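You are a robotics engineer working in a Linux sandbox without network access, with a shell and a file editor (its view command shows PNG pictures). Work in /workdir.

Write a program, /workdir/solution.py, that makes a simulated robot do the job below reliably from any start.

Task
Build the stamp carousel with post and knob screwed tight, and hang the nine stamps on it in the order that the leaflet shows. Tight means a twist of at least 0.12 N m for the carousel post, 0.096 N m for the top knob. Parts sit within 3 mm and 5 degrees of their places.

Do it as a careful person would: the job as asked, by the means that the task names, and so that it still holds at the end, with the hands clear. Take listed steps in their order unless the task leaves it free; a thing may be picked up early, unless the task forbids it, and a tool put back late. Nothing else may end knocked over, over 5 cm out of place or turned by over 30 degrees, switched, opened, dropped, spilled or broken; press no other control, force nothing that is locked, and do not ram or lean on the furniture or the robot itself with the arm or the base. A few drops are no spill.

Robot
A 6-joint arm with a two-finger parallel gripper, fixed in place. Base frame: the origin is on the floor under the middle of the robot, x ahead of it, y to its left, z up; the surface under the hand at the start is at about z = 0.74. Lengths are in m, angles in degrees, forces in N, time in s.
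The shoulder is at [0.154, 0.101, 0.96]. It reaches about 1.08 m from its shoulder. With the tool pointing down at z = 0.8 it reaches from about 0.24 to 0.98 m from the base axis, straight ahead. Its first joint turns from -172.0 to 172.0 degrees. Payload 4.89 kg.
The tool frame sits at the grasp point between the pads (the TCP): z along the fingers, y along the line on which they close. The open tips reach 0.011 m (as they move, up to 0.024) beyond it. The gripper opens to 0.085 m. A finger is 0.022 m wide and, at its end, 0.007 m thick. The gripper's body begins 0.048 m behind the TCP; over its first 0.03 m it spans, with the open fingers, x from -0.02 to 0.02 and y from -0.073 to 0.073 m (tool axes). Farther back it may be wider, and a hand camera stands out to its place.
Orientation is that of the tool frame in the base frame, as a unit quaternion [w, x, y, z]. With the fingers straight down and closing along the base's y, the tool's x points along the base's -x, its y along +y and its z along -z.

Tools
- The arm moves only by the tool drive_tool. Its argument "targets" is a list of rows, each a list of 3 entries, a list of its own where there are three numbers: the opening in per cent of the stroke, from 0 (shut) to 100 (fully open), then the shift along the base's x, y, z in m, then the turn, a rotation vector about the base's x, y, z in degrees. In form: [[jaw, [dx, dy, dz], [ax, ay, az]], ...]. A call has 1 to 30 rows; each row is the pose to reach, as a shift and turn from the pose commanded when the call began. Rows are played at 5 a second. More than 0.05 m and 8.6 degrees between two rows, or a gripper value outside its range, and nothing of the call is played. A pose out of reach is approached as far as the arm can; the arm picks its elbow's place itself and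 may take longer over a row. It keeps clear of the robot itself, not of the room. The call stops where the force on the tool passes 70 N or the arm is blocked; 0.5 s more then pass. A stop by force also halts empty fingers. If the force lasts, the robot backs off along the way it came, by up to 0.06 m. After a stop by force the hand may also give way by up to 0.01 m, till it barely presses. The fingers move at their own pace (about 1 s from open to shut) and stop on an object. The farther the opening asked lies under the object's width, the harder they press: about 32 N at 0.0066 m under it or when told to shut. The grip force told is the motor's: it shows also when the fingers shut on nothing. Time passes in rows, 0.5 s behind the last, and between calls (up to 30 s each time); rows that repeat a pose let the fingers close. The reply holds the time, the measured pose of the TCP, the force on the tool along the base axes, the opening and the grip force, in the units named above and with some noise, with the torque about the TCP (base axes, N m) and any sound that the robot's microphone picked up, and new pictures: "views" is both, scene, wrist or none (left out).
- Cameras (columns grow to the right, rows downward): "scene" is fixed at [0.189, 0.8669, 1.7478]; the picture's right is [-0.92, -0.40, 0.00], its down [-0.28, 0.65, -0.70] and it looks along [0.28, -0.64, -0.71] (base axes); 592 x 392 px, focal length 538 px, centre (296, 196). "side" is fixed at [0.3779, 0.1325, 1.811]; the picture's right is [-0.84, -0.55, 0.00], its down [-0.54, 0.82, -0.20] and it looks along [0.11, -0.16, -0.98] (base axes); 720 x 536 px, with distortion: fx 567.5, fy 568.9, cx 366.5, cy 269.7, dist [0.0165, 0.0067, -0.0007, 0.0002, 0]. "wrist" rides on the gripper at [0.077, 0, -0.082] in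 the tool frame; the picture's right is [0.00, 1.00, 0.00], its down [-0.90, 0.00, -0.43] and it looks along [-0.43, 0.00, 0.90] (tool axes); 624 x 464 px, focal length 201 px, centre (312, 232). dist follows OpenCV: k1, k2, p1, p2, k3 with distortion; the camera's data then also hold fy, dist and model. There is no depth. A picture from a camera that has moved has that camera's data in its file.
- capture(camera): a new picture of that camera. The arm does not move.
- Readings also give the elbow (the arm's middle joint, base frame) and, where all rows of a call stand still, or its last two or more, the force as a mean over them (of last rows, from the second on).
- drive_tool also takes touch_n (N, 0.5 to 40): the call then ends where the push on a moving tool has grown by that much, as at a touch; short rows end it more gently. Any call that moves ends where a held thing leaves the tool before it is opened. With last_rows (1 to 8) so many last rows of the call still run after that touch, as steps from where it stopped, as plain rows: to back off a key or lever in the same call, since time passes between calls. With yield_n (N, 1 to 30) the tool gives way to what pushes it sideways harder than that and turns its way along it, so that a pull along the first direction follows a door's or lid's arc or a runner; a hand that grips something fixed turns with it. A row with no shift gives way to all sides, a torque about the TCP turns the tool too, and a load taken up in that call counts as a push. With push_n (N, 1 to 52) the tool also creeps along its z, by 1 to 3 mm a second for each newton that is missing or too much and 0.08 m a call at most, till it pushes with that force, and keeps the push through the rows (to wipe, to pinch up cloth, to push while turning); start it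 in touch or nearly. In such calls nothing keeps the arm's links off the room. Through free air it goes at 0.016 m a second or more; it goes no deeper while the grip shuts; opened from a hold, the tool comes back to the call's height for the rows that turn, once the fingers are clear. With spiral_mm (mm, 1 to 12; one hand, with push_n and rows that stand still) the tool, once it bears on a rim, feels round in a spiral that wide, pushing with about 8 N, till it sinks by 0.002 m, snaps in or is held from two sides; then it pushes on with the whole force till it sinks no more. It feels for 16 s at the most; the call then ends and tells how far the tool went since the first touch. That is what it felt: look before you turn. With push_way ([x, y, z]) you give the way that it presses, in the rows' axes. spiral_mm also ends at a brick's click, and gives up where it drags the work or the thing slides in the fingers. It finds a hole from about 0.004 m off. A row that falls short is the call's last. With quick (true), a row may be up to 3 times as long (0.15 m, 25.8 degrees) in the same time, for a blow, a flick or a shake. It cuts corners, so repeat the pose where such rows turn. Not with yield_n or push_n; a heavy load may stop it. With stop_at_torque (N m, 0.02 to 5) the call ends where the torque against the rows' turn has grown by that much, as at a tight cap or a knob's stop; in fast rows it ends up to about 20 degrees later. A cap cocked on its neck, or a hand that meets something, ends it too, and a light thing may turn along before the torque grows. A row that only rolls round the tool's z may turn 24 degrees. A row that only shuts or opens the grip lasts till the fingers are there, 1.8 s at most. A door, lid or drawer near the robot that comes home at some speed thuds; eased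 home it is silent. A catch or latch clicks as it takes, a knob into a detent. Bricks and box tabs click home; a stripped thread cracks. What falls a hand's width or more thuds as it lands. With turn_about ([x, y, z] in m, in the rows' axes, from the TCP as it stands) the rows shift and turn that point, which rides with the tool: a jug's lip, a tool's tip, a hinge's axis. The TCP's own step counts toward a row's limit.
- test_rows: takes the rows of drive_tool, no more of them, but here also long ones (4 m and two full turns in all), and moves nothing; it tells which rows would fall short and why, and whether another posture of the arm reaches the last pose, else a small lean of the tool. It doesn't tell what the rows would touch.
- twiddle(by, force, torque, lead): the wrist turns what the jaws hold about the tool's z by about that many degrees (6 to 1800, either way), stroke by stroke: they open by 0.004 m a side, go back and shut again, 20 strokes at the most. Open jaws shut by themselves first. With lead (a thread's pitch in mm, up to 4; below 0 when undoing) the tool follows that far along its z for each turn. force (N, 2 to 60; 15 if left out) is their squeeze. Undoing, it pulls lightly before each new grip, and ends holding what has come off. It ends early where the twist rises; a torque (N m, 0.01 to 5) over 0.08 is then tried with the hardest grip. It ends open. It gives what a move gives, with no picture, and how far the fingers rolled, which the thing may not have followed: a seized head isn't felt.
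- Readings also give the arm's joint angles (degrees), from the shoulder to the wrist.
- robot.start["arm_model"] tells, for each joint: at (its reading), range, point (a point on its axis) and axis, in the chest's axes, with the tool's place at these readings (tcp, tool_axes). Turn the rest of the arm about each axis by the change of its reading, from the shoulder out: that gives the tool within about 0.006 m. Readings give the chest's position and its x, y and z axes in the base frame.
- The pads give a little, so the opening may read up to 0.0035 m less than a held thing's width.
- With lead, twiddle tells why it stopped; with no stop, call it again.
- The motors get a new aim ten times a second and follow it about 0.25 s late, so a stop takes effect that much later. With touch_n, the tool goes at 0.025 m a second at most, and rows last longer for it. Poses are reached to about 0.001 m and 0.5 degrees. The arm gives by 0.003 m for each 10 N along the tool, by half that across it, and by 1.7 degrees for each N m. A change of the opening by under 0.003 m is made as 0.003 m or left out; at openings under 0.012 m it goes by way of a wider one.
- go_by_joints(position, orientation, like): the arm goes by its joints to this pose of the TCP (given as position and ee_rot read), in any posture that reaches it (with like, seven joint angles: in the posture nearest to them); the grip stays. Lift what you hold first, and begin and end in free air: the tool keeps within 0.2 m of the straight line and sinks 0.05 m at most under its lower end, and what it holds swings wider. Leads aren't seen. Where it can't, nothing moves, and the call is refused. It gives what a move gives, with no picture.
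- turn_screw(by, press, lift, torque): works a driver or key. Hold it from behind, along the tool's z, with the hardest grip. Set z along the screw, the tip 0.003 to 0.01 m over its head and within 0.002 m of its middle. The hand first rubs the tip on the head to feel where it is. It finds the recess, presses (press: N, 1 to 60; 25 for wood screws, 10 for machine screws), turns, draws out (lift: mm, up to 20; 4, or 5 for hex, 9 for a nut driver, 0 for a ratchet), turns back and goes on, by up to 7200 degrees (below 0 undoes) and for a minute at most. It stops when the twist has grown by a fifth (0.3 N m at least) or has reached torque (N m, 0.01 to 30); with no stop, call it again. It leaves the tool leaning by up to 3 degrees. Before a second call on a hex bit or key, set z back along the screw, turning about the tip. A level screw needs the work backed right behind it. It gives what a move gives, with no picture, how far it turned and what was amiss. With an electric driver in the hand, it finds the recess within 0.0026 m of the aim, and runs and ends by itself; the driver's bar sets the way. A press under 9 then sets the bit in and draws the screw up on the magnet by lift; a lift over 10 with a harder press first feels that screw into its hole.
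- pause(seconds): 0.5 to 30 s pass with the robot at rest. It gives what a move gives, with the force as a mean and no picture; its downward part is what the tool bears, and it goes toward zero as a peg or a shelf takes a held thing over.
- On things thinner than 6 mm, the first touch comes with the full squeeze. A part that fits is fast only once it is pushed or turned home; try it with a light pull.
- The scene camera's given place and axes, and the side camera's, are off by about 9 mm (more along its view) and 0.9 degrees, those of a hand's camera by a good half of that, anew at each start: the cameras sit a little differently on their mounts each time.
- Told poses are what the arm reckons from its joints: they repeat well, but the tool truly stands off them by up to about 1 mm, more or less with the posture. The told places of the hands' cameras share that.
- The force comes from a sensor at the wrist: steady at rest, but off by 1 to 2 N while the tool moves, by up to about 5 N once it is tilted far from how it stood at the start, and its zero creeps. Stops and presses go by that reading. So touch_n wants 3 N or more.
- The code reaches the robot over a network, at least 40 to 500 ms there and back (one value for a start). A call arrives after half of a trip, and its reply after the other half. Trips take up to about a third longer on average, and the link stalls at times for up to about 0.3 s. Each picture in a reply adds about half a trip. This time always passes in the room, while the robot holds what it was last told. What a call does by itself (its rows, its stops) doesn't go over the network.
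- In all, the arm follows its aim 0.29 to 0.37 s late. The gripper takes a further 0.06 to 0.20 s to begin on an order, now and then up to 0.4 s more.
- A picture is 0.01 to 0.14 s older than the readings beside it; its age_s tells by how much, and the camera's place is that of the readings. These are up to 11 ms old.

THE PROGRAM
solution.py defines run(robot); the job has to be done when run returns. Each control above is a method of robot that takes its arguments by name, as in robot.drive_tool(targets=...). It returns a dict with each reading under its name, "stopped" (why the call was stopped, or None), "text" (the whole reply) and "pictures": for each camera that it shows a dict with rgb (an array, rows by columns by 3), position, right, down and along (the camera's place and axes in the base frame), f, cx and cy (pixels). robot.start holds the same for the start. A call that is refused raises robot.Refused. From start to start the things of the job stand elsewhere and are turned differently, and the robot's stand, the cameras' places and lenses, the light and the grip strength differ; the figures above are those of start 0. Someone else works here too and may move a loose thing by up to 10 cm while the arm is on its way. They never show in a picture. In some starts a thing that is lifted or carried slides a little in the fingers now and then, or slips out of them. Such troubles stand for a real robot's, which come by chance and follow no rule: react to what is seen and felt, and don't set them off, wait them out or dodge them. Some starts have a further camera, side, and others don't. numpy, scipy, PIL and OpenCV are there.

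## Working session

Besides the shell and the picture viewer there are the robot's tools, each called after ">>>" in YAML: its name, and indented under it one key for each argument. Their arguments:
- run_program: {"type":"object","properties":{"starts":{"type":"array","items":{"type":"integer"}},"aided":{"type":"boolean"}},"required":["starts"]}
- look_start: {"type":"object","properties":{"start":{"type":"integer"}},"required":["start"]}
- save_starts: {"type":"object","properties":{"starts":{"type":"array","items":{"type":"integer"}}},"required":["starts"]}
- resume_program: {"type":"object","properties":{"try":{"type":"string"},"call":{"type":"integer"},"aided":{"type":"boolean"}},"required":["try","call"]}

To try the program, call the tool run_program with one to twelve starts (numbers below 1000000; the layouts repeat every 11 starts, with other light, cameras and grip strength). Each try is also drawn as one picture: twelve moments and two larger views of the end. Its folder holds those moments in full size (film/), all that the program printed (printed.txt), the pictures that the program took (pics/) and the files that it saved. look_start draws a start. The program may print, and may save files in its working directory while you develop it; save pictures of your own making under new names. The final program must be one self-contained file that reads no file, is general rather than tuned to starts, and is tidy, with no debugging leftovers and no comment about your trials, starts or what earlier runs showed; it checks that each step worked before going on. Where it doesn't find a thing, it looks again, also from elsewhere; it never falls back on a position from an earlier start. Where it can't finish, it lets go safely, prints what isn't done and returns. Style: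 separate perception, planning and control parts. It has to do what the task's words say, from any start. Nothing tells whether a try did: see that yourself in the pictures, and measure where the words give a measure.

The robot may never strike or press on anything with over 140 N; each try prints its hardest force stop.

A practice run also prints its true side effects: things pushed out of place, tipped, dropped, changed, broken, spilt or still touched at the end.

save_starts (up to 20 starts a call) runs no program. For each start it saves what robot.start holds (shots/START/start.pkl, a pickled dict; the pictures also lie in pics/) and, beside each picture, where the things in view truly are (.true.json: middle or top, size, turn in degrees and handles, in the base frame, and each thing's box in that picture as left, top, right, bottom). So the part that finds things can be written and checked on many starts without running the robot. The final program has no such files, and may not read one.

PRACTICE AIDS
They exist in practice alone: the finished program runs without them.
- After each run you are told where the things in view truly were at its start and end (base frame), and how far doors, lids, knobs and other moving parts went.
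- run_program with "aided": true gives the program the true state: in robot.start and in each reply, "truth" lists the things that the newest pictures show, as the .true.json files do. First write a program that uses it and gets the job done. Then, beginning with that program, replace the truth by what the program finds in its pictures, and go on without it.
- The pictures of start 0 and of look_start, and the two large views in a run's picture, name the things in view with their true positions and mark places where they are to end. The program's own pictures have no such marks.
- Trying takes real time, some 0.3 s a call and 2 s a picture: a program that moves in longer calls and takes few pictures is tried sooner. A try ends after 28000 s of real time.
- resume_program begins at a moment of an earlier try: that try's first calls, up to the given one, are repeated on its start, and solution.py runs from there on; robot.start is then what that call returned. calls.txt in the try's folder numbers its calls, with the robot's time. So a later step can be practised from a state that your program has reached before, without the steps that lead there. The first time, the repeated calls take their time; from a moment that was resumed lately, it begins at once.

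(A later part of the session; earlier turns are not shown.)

```bash
cd /workdir && ls && wc -l src/*.py && cat runs/011_start0/log.txt | cut -c1-220 | head -120
```

```text
__pycache__
dev
pics
runs
shots
solution.py
src
start0
viz
  245 src/a_model.py
  218 src/b_view.py
  354 src/c_find.py
  250 src/d_plan.py
  116 src/e_control.py
  461 src/f_job.py
 1644 total
   4.0 c2 p1  search foot 1 1.87 [0.5965, -0.0023, 0.761] lean 0.0 ERR [-0.5, -4.3, 0.0] tilt 0 yaw -90.0
  36.9 c18 p9 calibrate [0.7457 0.9338] [ 3.52 -0.52  3.55] [-0.1   0.03  0.2 ] [0.5965, 0.0016, 0.7607] lean 0.0 ERR [-0.5, -0.4, -0.3] tilt 0 yaw -90.0
  36.9 c18 p9 calibrate [0.7457 0.9313] [ 3.4  -0.28  3.66] [-0.07  0.05  0.21] [0.5963, 0.0016, 0.7607] lean 0.0 ERR [-0.7, -0.4, -0.3] tilt 0 yaw -90.0
  36.9 c18 p9  search large disc 9 1.92 [0.6314, 0.2016, 0.7557] lean 0.0 spin 0.0 ERR [-1.6, -0.4, -0.3] tilt 0 yaw -90.0
  36.9 c18 p9  search small disc 9 1.88 [0.6368, -0.2237, 0.7557] lean 0.0 spin 0.0 ERR [-0.2, -0.7, -0.3] tilt 0 yaw -90.0
  36.9 c18 p9  search blue stamp 9 1.78 [0.4396, 0.0636, 0.7802] lean 0.0 ERR [-0.4, -0.4, 0.2] tilt 0 yaw -35.0
  36.9 c18 p9  search green stamp 9 1.68 [0.4934, 0.281, 0.7801] lean 0.0 ERR [-0.6, -1.0, 0.1] tilt 0 yaw -44.0
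  36.9 c18 p9  search yellow stamp 9 1.39 [0.7023, -0.3982, 0.7529] lean 91.6 ERR [-0.7, -0.2, -0.1] tilt 92 yaw 177.0
  36.9 c18 p9  search orange stamp 9 1.81 [0.4965, 0.1155, 0.7802] lean 0.0 ERR [-0.5, -0.5, 0.2] tilt 0 yaw 59.0
  36.9 c18 p9  search red stamp 9 1.86 [0.5565, -0.1084, 0.7802] lean 0.0 ERR [-0.5, -0.4, 0.2] tilt 0 yaw 58.0
  36.9 c18 p9  search white stamp 9 1.59 [0.4345, 0.349, 0.7801] lean 0.0 ERR [-0.5, -1.0, 0.1] tilt 0 yaw -32.0
  36.9 c18 p9  search teal stamp 9 1.83 [0.4985, -0.0785, 0.7802] lean 0.0 ERR [-0.5, -0.5, 0.2] tilt 0 yaw -98.0
  36.9 c18 p9  search purple stamp 9 1.84 [0.4669, -0.2701, 0.7801] lean 0.0 ERR [-0.1, -0.1, 0.1] tilt 0 yaw -5.0
  36.9 c18 p9  search pink stamp 9 1.89 [0.5164, 0.2202, 0.7802] lean 0.0 ERR [-0.6, -0.8, 0.2] tilt 0 yaw 25.0
  36.9 c18 p9  search spacer 9 1.79 [0.7114, 0.0917, 0.7806] lean 0.0 ERR [-0.6, -0.3, -0.4] tilt 0 yaw -90.0
  36.9 c18 p9  search knob 9 1.58 [0.6529, -0.3717, 0.7527] lean 0.0 ERR [-0.1, -0.7, -0.3] tilt 66 yaw -159.0
  36.9 c18 p9  search post 9 1.74 [0.6916, -0.1134, 0.8346] lean 0.0 ERR [-0.4, -0.4, -0.4] tilt 0 yaw -90.0
  36.9 c18 p9 == post
  64.9 c20 p10  search post 1 1.42 [0.6917, -0.113, 0.8347] lean 0.0 ERR [-0.3, -0.0, -0.3] tilt 0 yaw -90.0
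  74.2 c24 p10  took post [0.692, -0.113, 0.898, -150.0, 0.0] off [0.6, 0.2, 0.2] 0.0101 [0.2, -0.2, 0.4]
  74.2 c24 p10 RECOVER <run_path>.Trouble: something is in the way
  74.2 c24 p10  set_down post 0
  79.8 c26 p11  grip post 1.48 d [0.8, 0.4, 0.7] th -0.5 w 0.0101 [0.5124, -0.1743, 0.8589] lean 0.4 ERR [-0.6, -0.3, -1.1] tilt 0 yaw -90.0
  83.7 c28 p11    drive_tool post [0.5109, -0.1731, 0.8983] [-0.1, -0.1, 1.0] 0.0101 stopped in row 9: the force on the tool changed by as much a  [] 
  88.2 c31 p12  search post 1 1.23 [0.5116, -0.1727, 0.8347] lean 0.0 ERR [0.6, -0.7, -0.3] tilt 0 yaw -90.0
  90.4 c32 p12 LOOK_ROUND []
 107.3 c39 p15  search post 1 1.62 [0.5108, -0.1729, 0.8347] lean 0.0 ERR [-0.2, -0.9, -0.3] tilt 0 yaw -90.0
 114.2 c41 p15  took post [0.511, -0.173, 0.898, 0.0, 0.0] off [0.7, -0.3, 0.2] 0.0101 [0.0, 0.3, 0.5]
 114.2 c41 p15 RECOVER <run_path>.Trouble: something is in the way
 114.2 c41 p15  set_down post 0
 118.1 c43 p16  grip post 1.61 d [0.6, -0.5, 0.9] th 0.2 w 0.0101 [0.5103, -0.174, 0.859] lean 0.5 ERR [-0.7, 0.0, -1.0] tilt 1 yaw -90.0
 122.0 c45 p16    drive_tool post [0.5131, -0.1731, 0.8979] [0.0, 0.2, 0.4] 0.0101 stopped in row 9: the force on the tool changed by as much a  [] 
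 126.6 c48 p17  search post 1 1.53 [0.5123, -0.1732, 0.8347] lean 0.0 ERR [-0.7, -0.2, -0.3] tilt 0 yaw -90.0
 128.9 c49 p17 LOOK_ROUND []
 141.5 c55 p20  search post 1 1.53 [0.5123, -0.1732, 0.8347] lean 0.0 ERR [-0.7, -0.2, -0.3] tilt 0 yaw -90.0
 148.1 c57 p20  took post [0.512, -0.173, 0.898, 0.0, 0.0] off [0.1, 0.3, 0.1] 0.0101 [-0.4, 0.7, 0.1]
 148.1 c57 p20 RECOVER <run_path>.Trouble: something is in the way
 148.1 c57 p20  set_down post 0
 151.8 c59 p21  grip post 1.62 d [0.4, -0.7, 0.6] th -0.3 w 0.0101 [0.5111, -0.1746, 0.8586] lean 0.4 ERR [-0.9, -0.6, -1.4] tilt 0 yaw -90.0
 155.7 c61 p21    drive_tool post [0.5115, -0.1733, 0.8978] [-0.3, 0.1, 0.7] 0.0101 stopped in row 9: the force on the tool changed by as much a  [] 
 160.2 c64 p22  search post 1 1.60 [0.51, -0.1743, 0.8347] lean 0.0 ERR [-1.0, -0.3, -0.3] tilt 0 yaw -90.0
 162.4 c65 p22 LOOK_ROUND []
 175.1 c71 p25  search post 1 1.61 [0.5099, -0.1744, 0.8347] lean 0.0 ERR [-1.1, -0.4, -0.3] tilt 0 yaw -90.0
 185.9 c76 p25  took post [0.51, -0.174, 0.898, 0.0, 0.0] off [0.3, 0.1, 0.1] 0.0101 [0.0, 0.8, 0.3]
 185.9 c76 p25 RECOVER <run_path>.Trouble: something is in the way
 185.9 c76 p25  set_down post 0
 190.3 c78 p26  grip post 1.59 d [0.5, -0.5, 0.4] th -0.0 w 0.0101 [0.5113, -0.1749, 0.8589] lean 0.4 ERR [-0.7, 0.1, -1.1] tilt 1 yaw -90.0
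 194.1 c80 p26    drive_tool post [0.5126, -0.1727, 0.8978] [-0.3, -0.5, 0.2] 0.0101 stopped in row 9: the force on the tool changed by as much a  [] 
 198.6 c83 p27  search post 1 1.58 [0.5104, -0.1729, 0.8347] lean 0.0 ERR [-0.6, 0.1, -0.3] tilt 0 yaw -90.0
 200.9 c84 p27 LOOK_ROUND []
 213.6 c90 p30  search post 1 1.59 [0.5104, -0.1728, 0.8347] lean 0.0 ERR [-0.6, 0.2, -0.3] tilt 0 yaw -90.0
 224.2 c95 p30  took post [0.51, -0.173, 0.898, 0.0, 0.0] off [0.3, 0.1, 0.6] 0.0101 [0.0, 0.7, 0.2]
 224.2 c95 p30 RECOVER <run_path>.Trouble: something is in the way
 224.2 c95 p30  set_down post 0
 228.7 c97 p31  grip post 1.64 d [0.4, -0.6, 0.6] th -0.5 w 0.0101 [0.5116, -0.1736, 0.8591] lean 0.5 ERR [-0.4, -0.6, -0.9] tilt 0 yaw -91.0
 232.5 c99 p31    drive_tool post [0.5114, -0.1732, 0.8985] [0.3, 0.0, 0.2] 0.0101 stopped in row 9: the force on the tool changed by as much a  [] 
 237.0 c102 p32  search post 1 1.56 [0.5103, -0.1741, 0.8347] lean 0.0 ERR [-0.7, -0.1, -0.3] tilt 0 yaw -91.0
 239.2 c103 p32 LOOK_ROUND []
 251.9 c109 p35  search post 1 1.64 [0.5103, -0.174, 0.8347] lean 0.0 ERR [-0.7, 0.0, -0.3] tilt 0 yaw -91.0
 262.5 c114 p35  took post [0.51, -0.174, 0.898, 0.0, 0.0] off [0.7, -0.2, -0.1] 0.0101 [-0.4, 0.9, 0.4]
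 262.5 c114 p35 RECOVER <run_path>.Trouble: something is in the way
 262.5 c114 p35  set_down post 0
 266.9 c116 p36  grip post 1.62 d [0.6, -0.8, 0.5] th -1.0 w 0.0101 [0.5113, -0.1744, 0.859] lean 0.9 ERR [-0.7, -0.4, -1.0] tilt 0 yaw -91.0
 270.8 c118 p36    drive_tool post [0.5127, -0.1722, 0.8978] [0.0, 0.8, 0.2] 0.0101 stopped in row 9: the force on the tool changed by as much a  [] 
 275.3 c121 p37  search post 1 1.58 [0.5101, -0.174, 0.8347] lean 0.0 ERR [-0.9, -1.0, -0.3] tilt 0 yaw -91.0
 277.5 c122 p37 LOOK_ROUND []
 287.9 c127 p39 END
```

```bash
cd /workdir && cat src/a_model.py src/b_view.py
```

```text
"""Builds the stamp carousel and hangs the nine stamps on it, guided by the wrist camera.

The file has five parts: the model of parts and hand, perception, planning, control and the job.
Lengths are in metres (drawings in millimetres), angles in degrees. A frame is a 4 x 4 matrix.
A hand pose is (x, y, z, yaw, pitch) of the TCP; at yaw 0 and pitch 0 the fingers point down and
the camera is on the robot's side, and a positive pitch lowers the camera's side.
"""
import functools
import itertools
from dataclasses import dataclass

import cv2
import numpy as np
from scipy import ndimage
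from scipy.spatial import cKDTree
from scipy.spatial.transform import Rotation

# ======================================================================================
# Model: frames, parts and the hand
# ======================================================================================

MM = 1e-3
UP = np.array([0.0, 0.0, 1.0])
TABLE_HEIGHT = 0.74
BOARD_THICKNESS = 6 * MM
STROKE = 85 * MM


class Trouble(Exception):
    """A step did not work out."""


def length(vectors):
    return np.linalg.norm(vectors, axis=-1)


def unit(vectors):
    return vectors / np.maximum(length(vectors), 1e-12)[..., None]


def wrap(angle, period=360.0):
    return (angle + period / 2) % period - period / 2


def heading(angle):
    angle = np.radians(angle)
    return np.stack([np.cos(angle), np.sin(angle), np.zeros_like(angle)], -1)


def bearing(vector):
    return np.degrees(np.arctan2(vector[..., 1], vector[..., 0]))


def frame(origin, yaw=0.0, lean=0.0, spin=0.0):
    """Frames whose z leans from the vertical towards `yaw`, then spun about that z."""
    origin = np.asarray(origin, float)
    shape = np.broadcast_shapes(origin.shape[:-1], np.shape(yaw), np.shape(lean), np.shape(spin))
    angles = np.stack([np.broadcast_to(a, shape) for a in (yaw, lean, spin)], -1).reshape(-1, 3)
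    result = np.zeros(shape + (4, 4))
    result[..., :3, :3] = Rotation.from_euler("ZYZ", angles, degrees=True).as_matrix().reshape(shape + (3, 3))
    result[..., :3, 3] = origin
    result[..., 3, 3] = 1.0
    return result


def rigid(shift, rotation_vector):
    result = np.eye(4)
    result[:3, :3] = Rotation.from_rotvec(rotation_vector, degrees=True).as_matrix()
    result[:3, 3] = shift
    return result


def hand_frame(hand):
    hand = np.asarray(hand, float)
    return frame(hand[..., :3], hand[..., 3], 180.0 - hand[..., 4])


def apply(frames, points):
    return points @ np.swapaxes(frames[..., :3, :3], -1, -2) + frames[..., None, :3, 3]


def invert(one_frame):
    return np.linalg.inv(one_frame)


def lean_of(one_frame):
    return np.degrees(np.arccos(np.clip(one_frame[2, 2], -1, 1)))


def ring(radius, height, count=36):
    return radius * heading(np.arange(count) * 360.0 / count) + height * UP


class Shape:
    """A turned part, drawn as (radius, height) from its bottom to its top.

    grips: (height on the axis, how far the finger tips may pass it, width there).
    rests: the leans at which it can rest on a table. painted: the heights that bear its colour.
    """

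    def __init__(self, profile, grips=(), rests=(0,), painted=(0, 999)):
        self.profile = np.array(profile, float) * MM
        self.grips = np.array(grips, float) * MM
        self.rests = rests
        self.painted = np.array(painted) * MM
        self.radius, self.height = self.profile.max(0)
        self.rings = np.array([ring(r, z) for r, z in self.profile])
        self.sections = [i for i in range(len(self.profile) - 1) if self.profile[i + 1, 1] > self.profile[i, 1]]
        self.skin = self._skin()

    def radius_at(self, height):
        return np.interp(height, self.profile[:, 1], self.profile[:, 0])

    def rest_height(self, lean):
        """Height of the part's bottom centre above the surface on which it rests."""
        lean = np.radians(lean)
        return np.max(self.profile[:, 0] * np.sin(lean) - self.profile[:, 1] * np.cos(lean))

    def distance(self, points):
        """Distance from the part of points given in its own frame."""
        radial, height = length(points[..., :2]), points[..., 2]
        nearest = np.full(radial.shape, np.inf)
        for i in self.sections:
            (r0, z0), (r1, z1) = self.profile[i:i + 2]
            out, over = radial - max(r0, r1), np.maximum(z0 - height, height - z1)
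            gap = np.hypot(np.maximum(out, 0), np.maximum(over, 0)) + np.minimum(np.maximum(out, over), 0)
            nearest = np.minimum(nearest, gap)
        return nearest

    def outline(self, eye):
        """Points of the silhouette seen from `eye`, and the directions that lead out of it."""
        corners = np.vstack([[0, 0], self.profile, [0, self.height]])
        runs = np.diff(corners, axis=0)
        normals = unit(runs[:, ::-1] * [1, -1])
        offsets = (normals * corners[:-1]).sum(1) - normals[:, 1] * eye[2]
        points, outward = [], []
        for start, run, normal, offset in zip(corners, runs, normals, offsets):
            reach = normal[0] * length(eye[:2])
            if reach > abs(offset):
                count = max(1, int(length(run) / (2.5 * MM)))
                stations = start + run * ((np.arange(count) + 0.5) / count)[:, None]
                for side in (-1, 1):
                    way = heading(bearing(eye) + side * np.degrees(np.arccos(offset / reach)))
                    points.append(stations[:, :1] * way + stations[:, 1:] * UP)
                    outward.append(np.tile(normal[0] * way + normal[1] * UP, (count, 1)))
        for i, (radius, height) in enumerate(self.profile):
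            if runs[i, 0] * runs[i + 1, 1] > runs[i, 1] * runs[i + 1, 0]:
                ways = ring(1.0, 0.0, int(np.clip(radius / (0.35 * MM), 16, 150)))
                facing = normals[i:i + 2, :1] * (ways @ eye) > offsets[i:i + 2, None]
                ways = ways[facing[0] != facing[1]]
                rim = radius * ways + height * UP
                across = unit(np.cross(np.cross(UP, ways), rim - eye))
                middle = normals[i] + normals[i + 1]
                points.append(rim)
                outward.append(across * np.sign((across * (middle[0] * ways + middle[1] * UP)).sum(1))[:, None])
        return np.vstack(points), np.vstack(outward)

    def _skin(self):
        corners = np.vstack([[0, 0], self.profile, [0, self.height]])
        rings = []
        for start, end in zip(corners, corners[1:]):
            for radius, height in np.linspace(start, end, 1 + int(length(end - start) / (18 * MM)), endpoint=False):
                rings.append(ring(radius, height, 1 + int(radius / (2 * MM))))
        return np.vstack(rings)


class Disc(Shape):
    """A plate with a hub and keyholes round its rim; the first keyhole lies along its x."""

    PLATE = 3 * MM

    def __init__(self, radius, slots):
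        super().__init__([(radius, 0), (radius, 3), (13.5, 3), (13.5, 20)], grips=[(19, 14.5, 27)])
        self.slots = slots
        self.slot_pitch = 360.0 / slots
        self.slot_radius = self.radius - 15 * MM
        mouth = np.degrees(11 * MM / self.radius)
        rim = heading(np.linspace(mouth, self.slot_pitch - mouth, 20))
        hole = heading(np.linspace(60, 300, 13))
        sides = np.array([(along, side * 5.4, 0) for along in (7, 9, 11) for side in (-1, 1)]) * MM
        points = np.vstack([self.radius * rim, np.vstack([7.5 * MM * hole, sides]) + [self.slot_radius, 0, 0]])
        outward = np.vstack([rim, -hole, -unit(sides * [0, 1, 0])])
        turns = frame(np.zeros(3), np.arange(slots) * self.slot_pitch)
        self.edges = apply(turns, points).reshape(-1, 3) + self.PLATE * UP, apply(turns, outward).reshape(-1, 3)

    def outline(self, eye):
        """The edges of the plate's upper face, which stand out more than its silhouette."""
        points, outward = self.edges
        across = unit(np.cross(np.cross(UP, outward), points - eye))
        return points, across * np.sign((across * outward).sum(1))[:, None]


class Edge:
    """A straight edge of the board along its frame's y, with the board on the side of -x."""

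    sections = ()
    height = 0.0

    def __init__(self, half_length):
        self.points = np.outer(np.arange(0.02 - half_length, half_length - 0.02, 5 * MM), [0, 1, 0])

    def outline(self, eye):
        points = self.points if eye[0] < 0 else self.points[:0]
        return points, np.tile(unit(np.array([eye[2], 0, -eye[0]])), (len(points), 1))


FOOT = Shape([(60, 0), (60, 11), (30, 20), (4, 22), (4, 30)])
PEG = Shape([(4, 0), (4, 10)])
POST = Shape([(11, 0), (11, 60), (5, 60), (5, 170), (3, 170), (3, 178)],
             grips=[(151, 23, 10), (48, 9, 22)], rests=(0, 90))
LARGE_DISC = Disc(85, 5)
SMALL_DISC = Disc(61, 4)
SPACER = Shape([(11.5, 0), (11.5, 70)], grips=[(54, 11.5, 24)], rests=(0, 90))
KNOB = Shape([(9, 0), (9, 9), (15, 13), (15, 22), (11.5, 26)], grips=[(17.5, 9, 30)], rests=(0, 66, 180))
STAMP = Shape([(13, 0), (14, 2.5), (14, 14), (12, 14), (4.5, 23), (4.5, 44), (12.5, 53), (12.5, 64), (8, 69)],
              grips=[(58.5, 9, 25)], rests=(0, 91.5, 180), painted=(14, 69))


@dataclass(eq=False)
class Part:
    name: str
    shape: Shape
    colour: str
    pose: np.ndarray = None
    loose: bool = True

    @property
    def middle(self):
        return self.pose[:3, 3] + self.pose[:3, 2] * self.shape.height / 2


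def finger_tip(opening):
    """How far the finger tips reach beyond the TCP."""
    return np.sqrt(57 ** 2 - (opening / MM / 2 - 5.3) ** 2) * MM - 33 * MM


def hand_blocks(opening):
    """Fingers and palm as blocks in the tool frame: 2 x 2 x 2 corners each."""
    tip, half = finger_tip(opening) / MM, opening / MM / 2
    levels = [(tip, half, half + 8, 11), (tip - 36, half, half + 14, 11), (tip - 38, half, half + 24, 19),
              (-50, 0.6 * half, half + 36, 20), (-72, 0, 62 + half / 4, 20), (-100, 0, 45, 20)]
    blocks = [[[[(x, side * y, z) for x in (-wide, wide)] for y in (inner, outer)] for z, inner, outer, wide in pair]
              for side in (-1, 1) for pair in zip(levels, levels[1:])]
    blocks.append([[[(x, y, z) for x in (-wide, wide)] for y in (-30, 30)] for z, wide in ((-48, 20), (-85, 36))])
    return np.array(blocks, float) * MM


# ======================================================================================
# Perception
# ======================================================================================

OUT_OF_SIGHT = 9.0
CLEAR_EDGE = 12.0
BOARD_COLOUR = (62, 96, 82)
# Name: tints in the light that gives BOARD_COLOUR, darkest and brightest shade, gloss.
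COLOURS = {
    "board": ([BOARD_COLOUR], 0.5, 1.4, 0),
    "wood": ([(154, 133, 106), (135, 103, 66)], 0.45, 1.4, 0),
    "black": ([(50, 52, 55), (14, 24, 20)], 0.05, 1.6, 0),
    "white": ([(173, 172, 174), (160, 172, 190)], 0.55, 2.4, 0),
    "red": ([(150, 38, 36)], 0.35, 1.4, 40),
    "orange": ([(171, 90, 24)], 0.45, 1.4, 30),
    "yellow": ([(176, 148, 26)], 0.45, 1.4, 30),
    "green": ([(40, 107, 54)], 0.4, 1.4, 24),
    "teal": ([(26, 113, 116)], 0.4, 1.4, 30),
    "blue": ([(38, 76, 148)], 0.35, 1.4, 40),
    "purple": ([(91, 54, 130)], 0.35, 1.4, 36),
    "pink": ([(165, 98, 128)], 0.45, 1.4, 24),
}


class Palette:
    """Names each pixel's colour, with the work board as the reference for light and cast."""

    STEP = 4

    def __init__(self, board_colour):
        self.board_colour = board_colour
        gain = board_colour / BOARD_COLOUR
        swatches, labels = [], []
        for label, (name, (tints, darkest, brightest, gloss)) in enumerate(COLOURS.items()):
            for tint, shade, shine in itertools.product(
                    tints, np.geomspace(darkest, brightest, 40), np.linspace(0, gloss, 1 + gloss // 10)):
                swatch = np.minimum((np.array(tint) * shade + shine) * gain, 255)
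                if name == "white" or swatch.min() < 222:
                    swatches.append(swatch)
                    labels.append(label)
        levels = np.sqrt(np.arange(self.STEP / 2, 256, self.STEP))
        cube = np.stack(np.meshgrid(levels, levels, levels, indexing="ij"), -1)
        _, nearest = cKDTree(np.sqrt(swatches)).query(cube, distance_upper_bound=1.5)
        self.table = np.array(labels + [len(COLOURS)], np.uint8)[nearest]

    def labels(self, image):
        cells = np.clip(image, 0, 255).astype(int) // self.STEP
        return self.table[cells[..., 0], cells[..., 1], cells[..., 2]]


@dataclass
class Sight:
    """What has been learnt about the camera: how it sits on its mount, and its colours."""
    mount: np.ndarray
    palette: Palette = None


class View:
    """A wrist picture with the frame of the camera that took it."""

    def __init__(self, reply, sight):
        picture = reply["pictures"]["wrist"]
        self.sight = sight
        self.focal = np.array([picture["f"], picture.get("fy") or picture["f"]])
        self.centre = np.array([picture["cx"], picture["cy"]]) - 0.5
        rgb = np.ascontiguousarray(picture["rgb"])
        if picture.get("dist") is not None:
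            lens = np.array([[self.focal[0], 0, self.centre[0]], [0, self.focal[1], self.centre[1]], [0, 0, 1]])
            rgb = cv2.undistort(rgb, lens, np.array(picture["dist"], float))
        self.image = cv2.GaussianBlur(rgb.astype(np.float32), (0, 0), 0.7)
        self.told = np.eye(4)
        axes = np.stack([picture["right"], picture["down"], picture["along"]], 1)
        self.told[:3, :3] = Rotation.from_matrix(axes).as_matrix()
        self.told[:3, 3] = picture["position"]
        self.tool = tool_frame(reply)
        self.opening = float(np.clip(reply["width"], 0, STROKE))
        self._shares = {}

    @property
    def camera(self):
        return self.told @ self.sight.mount

    @property
    def eye(self):
        return self.camera[:3, 3]

    def pixels(self, points):
        """Pixels of points given in the camera's frame."""
        return self.centre + self.focal * points[..., :2] / np.maximum(points[..., 2:], 0.01)

    def project(self, points):
        camera = self.camera
        return self.pixels((points - camera[:3, 3]) @ camera[:3, :3])

    def share(self, colour):
        """For each pixel, how surely it has that colour. A mirror shows as unlike its surroundings."""
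        if colour not in self._shares:
            if colour == "mirror":
                grey, window = self.image.mean(2), np.ones((21, 21), np.uint8)
                dip, bump = (cv2.morphologyEx(grey, kind, window) for kind in (cv2.MORPH_BLACKHAT, cv2.MORPH_TOPHAT))
                share = np.clip(np.maximum(dip, bump) / grey.clip(20) * 6 - 0.4, 0, 1)
            else:
                share = self.sight.palette.labels(self.image) == list(COLOURS).index(colour)
            self._shares[colour] = cv2.GaussianBlur(share.astype(np.float32), (0, 0), 1.0)
        return self._shares[colour]

    def blank(self):
        return np.zeros(self.image.shape[:2], np.float32)

    def paint(self, canvas, points, value):
        hull = cv2.convexHull(np.round(self.project(points.reshape(-1, 3)) * 16).astype(np.int32))
        cv2.fillConvexPoly(canvas, hull, float(value), shift=4)

    def silhouette(self, shape, pose):
        canvas = self.blank()
        for i in shape.sections:
            self.paint(canvas, apply(pose, shape.rings[i:i + 2]), 1)
        return canvas

    def cover(self, parts=()):
        """For each pixel, the height below which the hand or one of the parts hides things."""
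        canvas = self.blank()
        pieces = [apply(part.pose, part.shape.rings[i:i + 2]) for part in parts for i in part.shape.sections]
        camera = self.camera
        for piece in sorted(pieces, key=lambda points: points[..., 2].max()):
            if ((piece - camera[:3, 3]) @ camera[:3, 2]).min() > 0.01:
                self.paint(canvas, piece, piece[..., 2].max())
        for block in hand_blocks(self.opening):
            self.paint(canvas, apply(self.tool, block), OUT_OF_SIGHT)
        canvas[[0, 1, -2, -1]] = canvas[:, [0, 1, -2, -1]] = OUT_OF_SIGHT
        return cv2.dilate(canvas, np.ones((3, 3)))

    def steps(self, pixels, normals, reach):
        """Offsets along each normal, and how sharply the colour changes at each."""
        offsets = np.arange(-reach - 1.0, reach + 1.1, 0.5)
        line = (pixels[:, None] + offsets[:, None] * normals[:, None]).astype(np.float32)
        colours = cv2.remap(self.image, line[..., 0], line[..., 1], cv2.INTER_CUBIC)
        return offsets[1:-1], length(colours[:, 2:] - colours[:, :-2])

    def nearest_edges(self, pixels, normals, reach):
        """Offset of the clearest edge near each pixel along its normal, and the edge's strength."""
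        offsets, steps = self.steps(pixels, normals, reach)
        left, here, right = steps[:, :-2], steps[:, 1:-1], steps[:, 2:]
        offsets = offsets[1:-1]
        peaks = np.where((here >= left) & (here > right), here, 0)
        pick = np.arange(len(pixels)), np.argmax(np.minimum(peaks, 30) / (1 + (offsets / reach) ** 2), 1)
        bend = np.minimum(left[pick] - 2 * here[pick] + right[pick], -1e-6)
        return offsets[pick[1]] + 0.25 * np.clip((left[pick] - right[pick]) / bend, -2, 2), peaks[pick]


def tool_frame(reply):
    w, x, y, z = reply["ee_rot"]
    return rigid(reply["position"], Rotation.from_quat([x, y, z, w]).as_rotvec(degrees=True))


def sample(image, pixels):
    columns = np.clip(np.round(pixels[..., 0]), 0, image.shape[1] - 1).astype(int)
    rows = np.clip(np.round(pixels[..., 1]), 0, image.shape[0] - 1).astype(int)
    return image[rows, columns]


def visible_outline(view, shape, pose, cover):
    """The shape's unhidden edge points in its own frame, their pixels and their normals."""
    eye = apply(invert(pose), view.eye[None])[0]
    points, outward = shape.outline(eye)
    pixels, normals = edge_pixels(view, pose, points, outward)
    free = np.ones(len(points), bool)
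    if type(shape) is Shape:
        free = sample(view.silhouette(shape, pose), pixels + 2 * normals) == 0
    heights = apply(pose, points)[:, 2]
    for side in (-1.5, 1.5):
        free &= sample(cover, pixels + side * normals) < heights + 4 * MM
    return points[free], pixels[free], normals[free]


def edge_pixels(view, pose, points, outward):
    """Pixels of edge points and the edges' normals in the picture."""
    seen = invert(view.camera) @ pose
    points, outward = apply(seen, points), outward @ seen[:3, :3].T
    return view.pixels(points), unit(outward[:, :2])


def fit_edges(arrange, start, spread, reaches):
    """Adjusts parameters until the outlines that they give lie on the pictures' edges.

    arrange(parameters) lists (view, cover, shape, pose). Returns the parameters and the share
    of the outlines that found an edge.
    """
    start, spread = np.array(start, float), np.array(spread, float)
    scaled, support = np.zeros(len(start)), 0.0
    for reach in reaches:
        matches = []
        for view, cover, shape, pose in arrange(start + scaled * spread):
            points, pixels, normals = visible_outline(view, shape, pose, cover)
            offsets, strengths = view.nearest_edges(pixels, normals, reach) if len(points) else np.zeros((2, 0))
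            weights = np.clip(strengths / CLEAR_EDGE - 0.3, 0, 1)
            matches.append((points, pixels + offsets[:, None] * normals, normals, weights))

        def misses(trial):
            return np.concatenate([
                ((view.project(apply(pose, points)) - found) * normals).sum(1)
                for (view, _, _, pose), (points, found, normals, _) in zip(arrange(start + trial * spread), matches)])

        weights = np.concatenate([match[3] for match in matches])
        if weights.sum() < 8:
            return start, 0.0
        miss = misses(scaled)
        slopes = np.stack([(misses(scaled + 0.01 * step) - miss) / 0.01 for step in np.eye(len(start))], 1)
        change = np.zeros(len(start))
        for _ in range(8):
            trust = weights / (1 + ((miss + slopes @ change) / (0.25 * reach)) ** 2)
            normal_matrix = slopes.T @ (trust[:, None] * slopes) + np.eye(len(start))
            change = -np.linalg.solve(normal_matrix, slopes.T @ (trust * miss) + scaled)
        scaled = scaled + change
        support = np.mean(weights * (np.abs(miss + slopes @ change) < 1.0))
    return start + scaled * spread, support
```

```bash
cd /workdir && cat src/c_find.py
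```

```text
def probes(shape, poses, eye):
    """For each pose, points that lie on the part's colour and points that lie just beside it."""
    origins, axes = poses[:, None, :3, 3], poses[:, None, :3, 2]
    if isinstance(shape, Disc):
        on = np.vstack([ring(share * shape.radius, 3 * MM, count) for share, count in ((0.5, 6), (0.93, 19))])
        return apply(poses, on), apply(poses, ring(shape.radius + 6 * MM, 0, 19))
    ray = unit(origins + axes * shape.height / 2 - eye)
    sideways = unit(np.cross(axes, ray) + 1e-6)
    lengthways = np.cross(ray, sideways)
    low, high = np.minimum(shape.painted, shape.height)
    heights = np.linspace(low, high, 19)[1::2, None]
    spine, radii = origins + heights * axes, shape.radius_at(heights)
    if shape is FOOT:
        turns = ring(1.0, 0.0, 16)
        return origins + (shape.radius - 5 * MM) * turns + 10 * MM * UP, origins + (shape.radius + 7 * MM) * turns
    on = [spine + side * radii * sideways for side in (-0.65, 0, 0.65)]
    beside = [spine + side * (shape.radius + 4 * MM) * sideways for side in (-1, 1)]
    facing = np.abs((axes * ray).sum(-1, keepdims=True))
    for height, way in ((0, -1), (shape.height, 1)):
        end = origins + height * axes + way * (facing * shape.radius + 4 * MM) * lengthways
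        beside += [end + side * shape.radius * sideways for side in (-0.7, -0.25, 0.25, 0.7)]
        if low <= height <= high:
            on.append(origins + height * axes + way * (0.7 * facing * shape.radius_at(height) - 2 * MM) * lengthways)
    return np.concatenate(on, 1), np.concatenate(beside, 1)


def colour_at(looks, colour, points_of):
    """How much of that colour the unhidden points show, and how many points are unhidden."""
    hits = seen = 0.0
    for view, cover in looks:
        points = points_of(view)
        pixels = view.project(points)
        weights = (sample(cover, pixels) < points[..., 2] - 5 * MM) * np.minimum(0.3 / length(points - view.eye), 1) ** 2
        hits = hits + (weights * sample(view.share(colour), pixels)).mean(-1)
        seen = seen + weights.mean(-1)
    return hits / (seen + 0.02), seen


def streak(looks, shape, poses):
    """Near 1 where the pictures show a streak of the part's width, whatever its colour."""
    heights = np.linspace(0, shape.height, 33)[1::2, None]
    spine = poses[:, None, :3, 3] + heights * poses[:, None, :3, 2]
    hits = seen = 0.0
    for view, cover in looks:
        aside = (shape.radius_at(heights) + 3.5 * MM) * unit(np.cross(poses[:, None, :3, 2], spine - view.eye))
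        pixels = view.project(np.stack([spine - aside, spine, spine + aside]))
        left, middle, right = sample(view.image, pixels)
        contrast = np.minimum(length(middle - left), length(middle - right)) - 0.5 * length(left - right)
        weights = (sample(cover, pixels) < spine[..., 2]).all(0)
        hits = hits + (weights * np.clip(contrast / 20, 0, 1)).mean(-1)
        seen = seen + weights.mean(-1)
    return hits / (seen + 0.15)


def likeness(looks, part, poses):
    """Near 1 where the pictures show the part's colour within its outline and not beside it."""
    if part.colour == "mirror":
        return streak(looks, part.shape, poses)
    points = {view: probes(part.shape, poses, view.eye) for view, _ in looks}
    on, seen = colour_at(looks, part.colour, lambda view: points[view][0])
    beside, _ = colour_at(looks, part.colour, lambda view: points[view][1])
    return (on - beside) * np.minimum(seen / 0.2, 1)


def looks_at(views, place, others):
    """The views that have a place well within the picture, with what covers it in each."""
    return [(view, view.cover(others)) for view in views
            if np.all(np.abs(view.project(place) - view.centre) < view.centre - 4)]


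def best_spin(looks, disc, pose):
    """The disc's pose, spun so that its keyholes lie on edges."""
    spins = np.arange(0, disc.slot_pitch, 1.5)
    poses, scores = pose @ frame(np.zeros(3), spins), np.zeros(len(spins))
    in_holes = length(disc.edges[0][:, :2]) < disc.radius - 2 * MM
    for view, cover in looks:
        for i, spun in enumerate(poses):
            points, outward = (v[in_holes] for v in disc.outline(apply(invert(spun), view.eye[None])[0]))
            pixels, normals = edge_pixels(view, spun, points, outward)
            steps = np.minimum(view.steps(pixels, normals, 1.0)[1].max(1), 40)
            scores[i] += (steps - 10) @ (sample(cover, pixels) < spun[2, 3] + 7 * MM)
    return poses[np.argmax(scores)]


def settle(looks, shape, pose, reaches=(4, 3, 2, 1.5)):
    """Fits a resting part to the pictures' edges. Returns its pose and the edges' support."""
    lying = 30 < lean_of(pose) < 150
    pivot = pose[:3, 3] + pose[:3, 2] * shape.height / 2
    tipping = unit(np.cross(UP, pose[:3, 2]))

    def posed(x):
        return rigid(pivot + x[:3], x[3] * UP + x[4] * tipping) @ frame(-pivot) @ pose

    spread = [10 * MM, 10 * MM, (1.5 if lying else 0.05) * MM, 15, 2.0 if lying else 1e-3]
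    fitted, support = fit_edges(lambda x: [(*look, shape, posed(x)) for look in looks], np.zeros(5), spread, reaches)
    return posed(fitted), support


def search(views, part, others, places):
    """Looks for a part at rest on any of the places. Returns its pose and a rating up to 2."""
    shape, looks = part.shape, [(view, view.cover(others)) for view in views]
    key = shape.grips[-1, 0] if shape in (STAMP, POST) else shape.height / 2
    wide = shape.radius > 30 * MM
    best = None, 0.0
    for lean in shape.rests:
        lift = shape.rest_height(lean) + key * np.cos(np.radians(lean))
        keys = places + lift * UP
        core = ring(0.7 * shape.radius if wide else 3 * MM, 0, 5)
        keys = keys[colour_at(looks, part.colour, lambda view: keys[:, None] + core[:2])[0] > 0.15]
        core, halo = keys[:, None] + core, keys[:, None] + ring(shape.radius + 9 * MM, 0, 7)
        inner, seen = colour_at(looks, part.colour, lambda view: core)
        promise = (inner - 0.7 * colour_at(looks, part.colour, lambda view: halo)[0]) * np.minimum(seen / 0.2, 1)
        for other in others:
            promise[other.shape.distance(apply(invert(other.pose), keys)) < 3 * MM] = 0
        order = np.argsort(-promise)[:3000 if lean % 180 == 0 else 300]
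        keys = keys[order[promise[order] > 0.1]]
        if not len(keys):
            continue
        yaws = np.arange(0, 360, 4 if shape is POST else 10) if lean % 180 else np.zeros(1)
        poses = (frame(keys[:, None], yaws, lean) @ frame(-key * UP)).reshape(-1, 4, 4)
        for pose in front_runners(poses, likeness(looks, part, poses), shape):
            near = sorted(looks, key=lambda look: length(look[0].eye - pose[:3, 3]))[:5]
            if isinstance(shape, Disc):
                pose = best_spin(near, shape, pose)
            pose, support = settle(near, shape, pose)
            rating = likeness(looks, part, pose[None])[0] + support - 0.001 * lean
            if rating > best[1]:
                best = pose, rating
    return best


def front_runners(poses, scores, shape):
    """The few best poses that differ from each other."""
    ends = apply(poses, np.outer([0, shape.height], UP))
    scores = np.where(scores > scores.max() - 0.25, scores, -np.inf)
    for _ in range(3):
        best = np.argmax(scores)
        if scores[best] > 0.1:
            yield poses[best]
        scores[length(ends - ends[best]).max(1) < 6 * MM] = -np.inf


def fit_grip(view, part, expected):
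    """How the part lies in the tool frame, by the picture. Returns that and a rating up to 2."""
    looks = [(view, view.cover())]
    pads = np.array([0, 0, 14 * MM])

    def gripped(x):
        return frame(pads + x[..., :3], 0, x[..., 3]) @ frame(-pads) @ expected @ frame(np.zeros(3), x[..., 4])

    slides = np.array(list(itertools.product(
        np.arange(-8, 9, 2) * MM, [0], np.arange(-4, 13, 2) * MM, np.arange(-30, 31, 3), [0])))
    scores = likeness(looks, part, view.tool @ gripped(slides)) - 0.002 * np.abs(slides) @ [2e3, 0, 2e3, 1, 0]
    best = expected, 0.0
    for start, handicap in ((np.zeros(5), 0.0), (slides[np.argmax(scores)], 0.1)):
        fitted, support = fit_edges(lambda x: [(*looks[0], part.shape, view.tool @ gripped(x))],
                                    start, [3 * MM, 0.5 * MM, 3 * MM, 4, 3], (5, 3, 2, 1.5))
        rating = likeness(looks, part, view.tool @ gripped(fitted)[None])[0] + support - handicap
        if rating > best[1]:
            best = gripped(fitted), rating
    return best


def calibrate(sight, views, parts, height, free):
    """Fits the camera's seat on its mount, the board's height and the parts' places together.

    free: how far the seat may change, as three shifts and three turns about the tool's axes.
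    Returns the board's height.
    """
    mount, to_camera = sight.mount, views[0].told[:3, :3].T @ views[0].tool[:3, :3]
    looks = [looks_at(views, part.middle, [p for p in parts if p is not part]) for part in parts]
    poses = [part.pose for part in parts]

    def arrange(x):
        sight.mount = mount @ rigid(to_camera @ x[:3], to_camera @ x[3:6])
        for part, pose, (dx, dy, spin) in zip(parts, poses, x[7:].reshape(-1, 3)):
            part.pose = frame([dx, dy, x[6]]) @ pose @ frame(np.zeros(3), spin)
        return [(*look, part.shape, part.pose) for part, seen in zip(parts, looks) for look in seen]

    spread = [*free, free[2]] + [8 * MM, 8 * MM, 2] * len(parts)
    fitted, support = fit_edges(arrange, np.zeros(len(spread)), spread, (12, 9, 6, 4, 2.5, 1.5, 1.5))
    arrange(fitted)
    return height + fitted[6], support


def corners_of(edges):
    """Where each of the board's edges meets the next."""
    normals = np.array([edge.pose[:2, 0] for edge in edges])
    offsets = np.array([edge.pose[:2, 0] @ edge.pose[:2, 3] for edge in edges])
    return np.array([np.linalg.solve(normals[[k - 1, k]], offsets[[k - 1, k]]) for k in range(4)])


def grid(low, high, step):
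    xs, ys = (np.arange(low[i], high[i], step) for i in range(2))
    return np.stack(np.meshgrid(xs, ys, [0.0], indexing="ij"), -1)[:, :, 0]


def largest_patch(mask):
    patches, count = ndimage.label(mask)
    return patches == 1 + np.argmax(np.bincount(patches.ravel(), minlength=2)[1:]) if count else mask


def find_board(view):
    """The green board's colour and the corners of what the view shows of it, or None."""
    points = grid((0.1, -1.0), (1.3, 1.0), 4 * MM) + (TABLE_HEIGHT + BOARD_THICKNESS) * UP
    pixels = view.project(points)
    colours = sample(view.image, pixels)
    red, green, blue = np.moveaxis(colours, -1, 0)
    mask = (green > 1.22 * red) & (green > 1.04 * blue) & (green > 30) & (sample(view.cover(), pixels) == 0)
    mask = largest_patch(ndimage.binary_opening(mask, iterations=2))
    if mask.sum() < 600:
        return None
    corners = cv2.boxPoints(cv2.minAreaRect(points[mask][:, :2].astype(np.float32)))
    return np.median(colours[mask], 0), corners.astype(float)


class Bench:
    """The board, the bare table round it, and how high the things beyond may stand."""

    CELL = 5 * MM

    def __init__(self, corners, height):
        self.height = height
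        self.centre = np.append(corners.mean(0), height)
        sides = sorted(np.diff(corners[:3], axis=0), key=length)
        self.half = length(np.array(sides)) / 2
        self.board = frame(self.centre * [1, 1, 0], wrap(bearing(sides[0]), 180))
        self.cells = grid(self.centre - (0.45, 0.85, 0), self.centre + (0.6, 0.85, 0), self.CELL)
        self.bare = self.inset(self.cells) > -0.10
        self.relief = self.surface(self.cells)

    def edges(self):
        turns = [(90 * k, self.half[k % 2], self.half[1 - k % 2]) for k in range(4)]
        return [Part("board", Edge(along), "board", self.board @ frame(out * heading(turn) + self.height * UP, turn))
                for turn, out, along in turns]

    def inset(self, points):
        """How far within the board's edge the points lie."""
        return (self.half - np.abs(apply(invert(self.board), points)[..., :2])).min(-1)

    def surface(self, points):
        return self.height - BOARD_THICKNESS * (self.inset(points) < 0)

    def _look_up(self, values, points):
        return sample(values, ((points - self.cells[0, 0]) / self.CELL)[..., 1::-1])

    def clearance(self, points):
        """Height of the points over the table and what stands beyond its bare part."""
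        return points[..., 2] - self._look_up(self.relief, points)

    def places(self, step, near=None, within=np.inf):
        """Points of the board and the bare table where a part could rest."""
        points = grid(self.cells[0, 0], self.cells[-1, -1], step).reshape(-1, 3)
        points = points[self._look_up(self.bare, points)]
        if near is not None:
            points = points[length((points - near)[:, :2]) < within]
        return points + np.outer(self.surface(points), UP)

    def survey(self, views):
        """Marks the bare table. The leaflet leans back behind it; other things count as walls."""
        points = self.cells + self.surface(self.cells)[..., None] * UP
        ground, paper = np.zeros((2,) + points.shape[:2], bool)
        for view in views:
            pixels = view.project(points)
            shown = (sample(view.cover(), pixels) == 0) & (length(points - view.eye) < 0.6)
            lit = sample(view.image[..., 1], pixels) > 0.8 * view.sight.palette.board_colour[1]
            ground |= shown & lit & (sample(view.share("wood"), pixels) > 0.7)
            paper |= shown & (sample(view.share("white"), pixels) > 0.7)
        ground = ndimage.binary_opening(ground | (self.inset(points) > -0.01), iterations=2)
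        self.bare = ndimage.binary_fill_holes(ndimage.binary_closing(largest_patch(ground), np.ones((15, 15))))
        ahead, across = np.moveaxis(apply(invert(self.board), self.cells)[..., :2], -1, 0)
        beside_board = np.abs(across) < self.half[1]
        beyond = ndimage.distance_transform_edt(~self.bare) * self.CELL
        rise = np.where(self.bare | (ahead < -self.half[0]), 0, np.minimum(0.11 + 0.5 * beyond, 0.2))
        rise = ndimage.maximum_filter(rise, 9)
        depth = leaflet_depth(paper & ~self.bare & beside_board & (ahead > self.half[0]), ahead, across)
        rise = np.where(np.isnan(depth), rise, np.clip(1.8 * (depth + 0.01), 0, 0.28))
        self.relief = self.surface(self.cells) + rise


def leaflet_depth(paper, ahead, across):
    """How far each cell lies behind the leaflet's lower edge; NaN away from the leaflet."""
    paper = largest_patch(ndimage.binary_closing(paper, iterations=2))
    columns = np.flatnonzero(paper.sum(0) > 6)
    if len(columns) < 20:
        return np.full(paper.shape, np.nan)
    front = paper[:, columns].argmax(0), columns
    starts = ahead[front] - np.linspace(-0.4, 0.4, 81)[:, None] * across[front]
    inliers = np.abs(starts - np.percentile(starts, 25, axis=1, keepdims=True)) < 6 * MM
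    on_edge = inliers[np.argmax(inliers.sum(1))]
    sideways = across[front][on_edge]
    depth = ahead - np.polyval(np.polyfit(sideways, ahead[front][on_edge], 1), across)
    return np.where((across > sideways.min() - 0.04) & (across < sideways.max() + 0.04) & (depth > -0.03), depth, np.nan)


class Scene:
    """Where all parts are believed to be. A pose of None marks a part that has to be found."""

    FOUND = 1.05

    def __init__(self, bench, parts):
        self.bench, self.parts = bench, parts

    def others(self, part):
        return [other for other in self.parts if other.pose is not None and other is not part]

    def lost(self):
        return [part for part in self.parts if part.pose is None]

    def find(self, part, views, near=None, within=np.inf):
        """The part's pose on the table by these views, or None."""
        step = 4 * MM if near is None else 3 * MM
        pose, rating = search(views, part, self.others(part), self.bench.places(step, near, within))
        return pose if rating > self.FOUND else None

    def shows(self, views, part):
        """Whether the part is at its believed place; None if the views do not tell."""
        looks = looks_at([view for view in views if length(view.eye - part.middle) < 0.42], part.middle, self.others(part))
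        if not looks:
            return None
        _, seen = colour_at(looks, part.colour, lambda view: probes(part.shape, part.pose[None], view.eye)[0])
        if seen[0] < 0.5:
            return None
        return likeness(looks, part, part.pose[None])[0] > (0.1 if part.shape is POST else 0.3)

    def review(self, views, near=None, skip=None):
        """Follows up loose parts that have been moved, or that have turned up near a place."""
        for part in self.parts:
            if not part.loose or part is skip:
                continue
            there = False if part.pose is None else self.shows(views, part)
            if there is False:
                part.pose = self.find(part, views)
            elif there is None and near is not None and length(part.middle - near) < 0.22:
                pose = self.find(part, views, near, 0.09)
                part.pose = part.pose if pose is None else pose

    def measure(self, views, part, pose):
        """Fits a mounted part about its due pose. Returns the fitted pose and a rating up to 2."""
        looks = looks_at(views, pose[:3, 3] + pose[:3, 2] * part.shape.height / 2, self.others(part))
        if not looks:
            return pose, 0.0
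        if isinstance(part.shape, Disc):
            pose = best_spin(looks, part.shape, pose @ frame(np.zeros(3), -part.shape.slot_pitch / 2))
        play = 1.5 * MM if part.shape is STAMP else 0.3 * MM

        def posed(x):
            return frame(x[:3]) @ pose @ frame(np.zeros(3), x[3])

        fitted, support = fit_edges(lambda x: [(*look, part.shape, posed(x)) for look in looks],
                                    np.zeros(4), [play, play, 3 * MM, 3], (4, 3, 2, 1.5))
        return posed(fitted), support + likeness(looks, part, posed(fitted)[None])[0]
```

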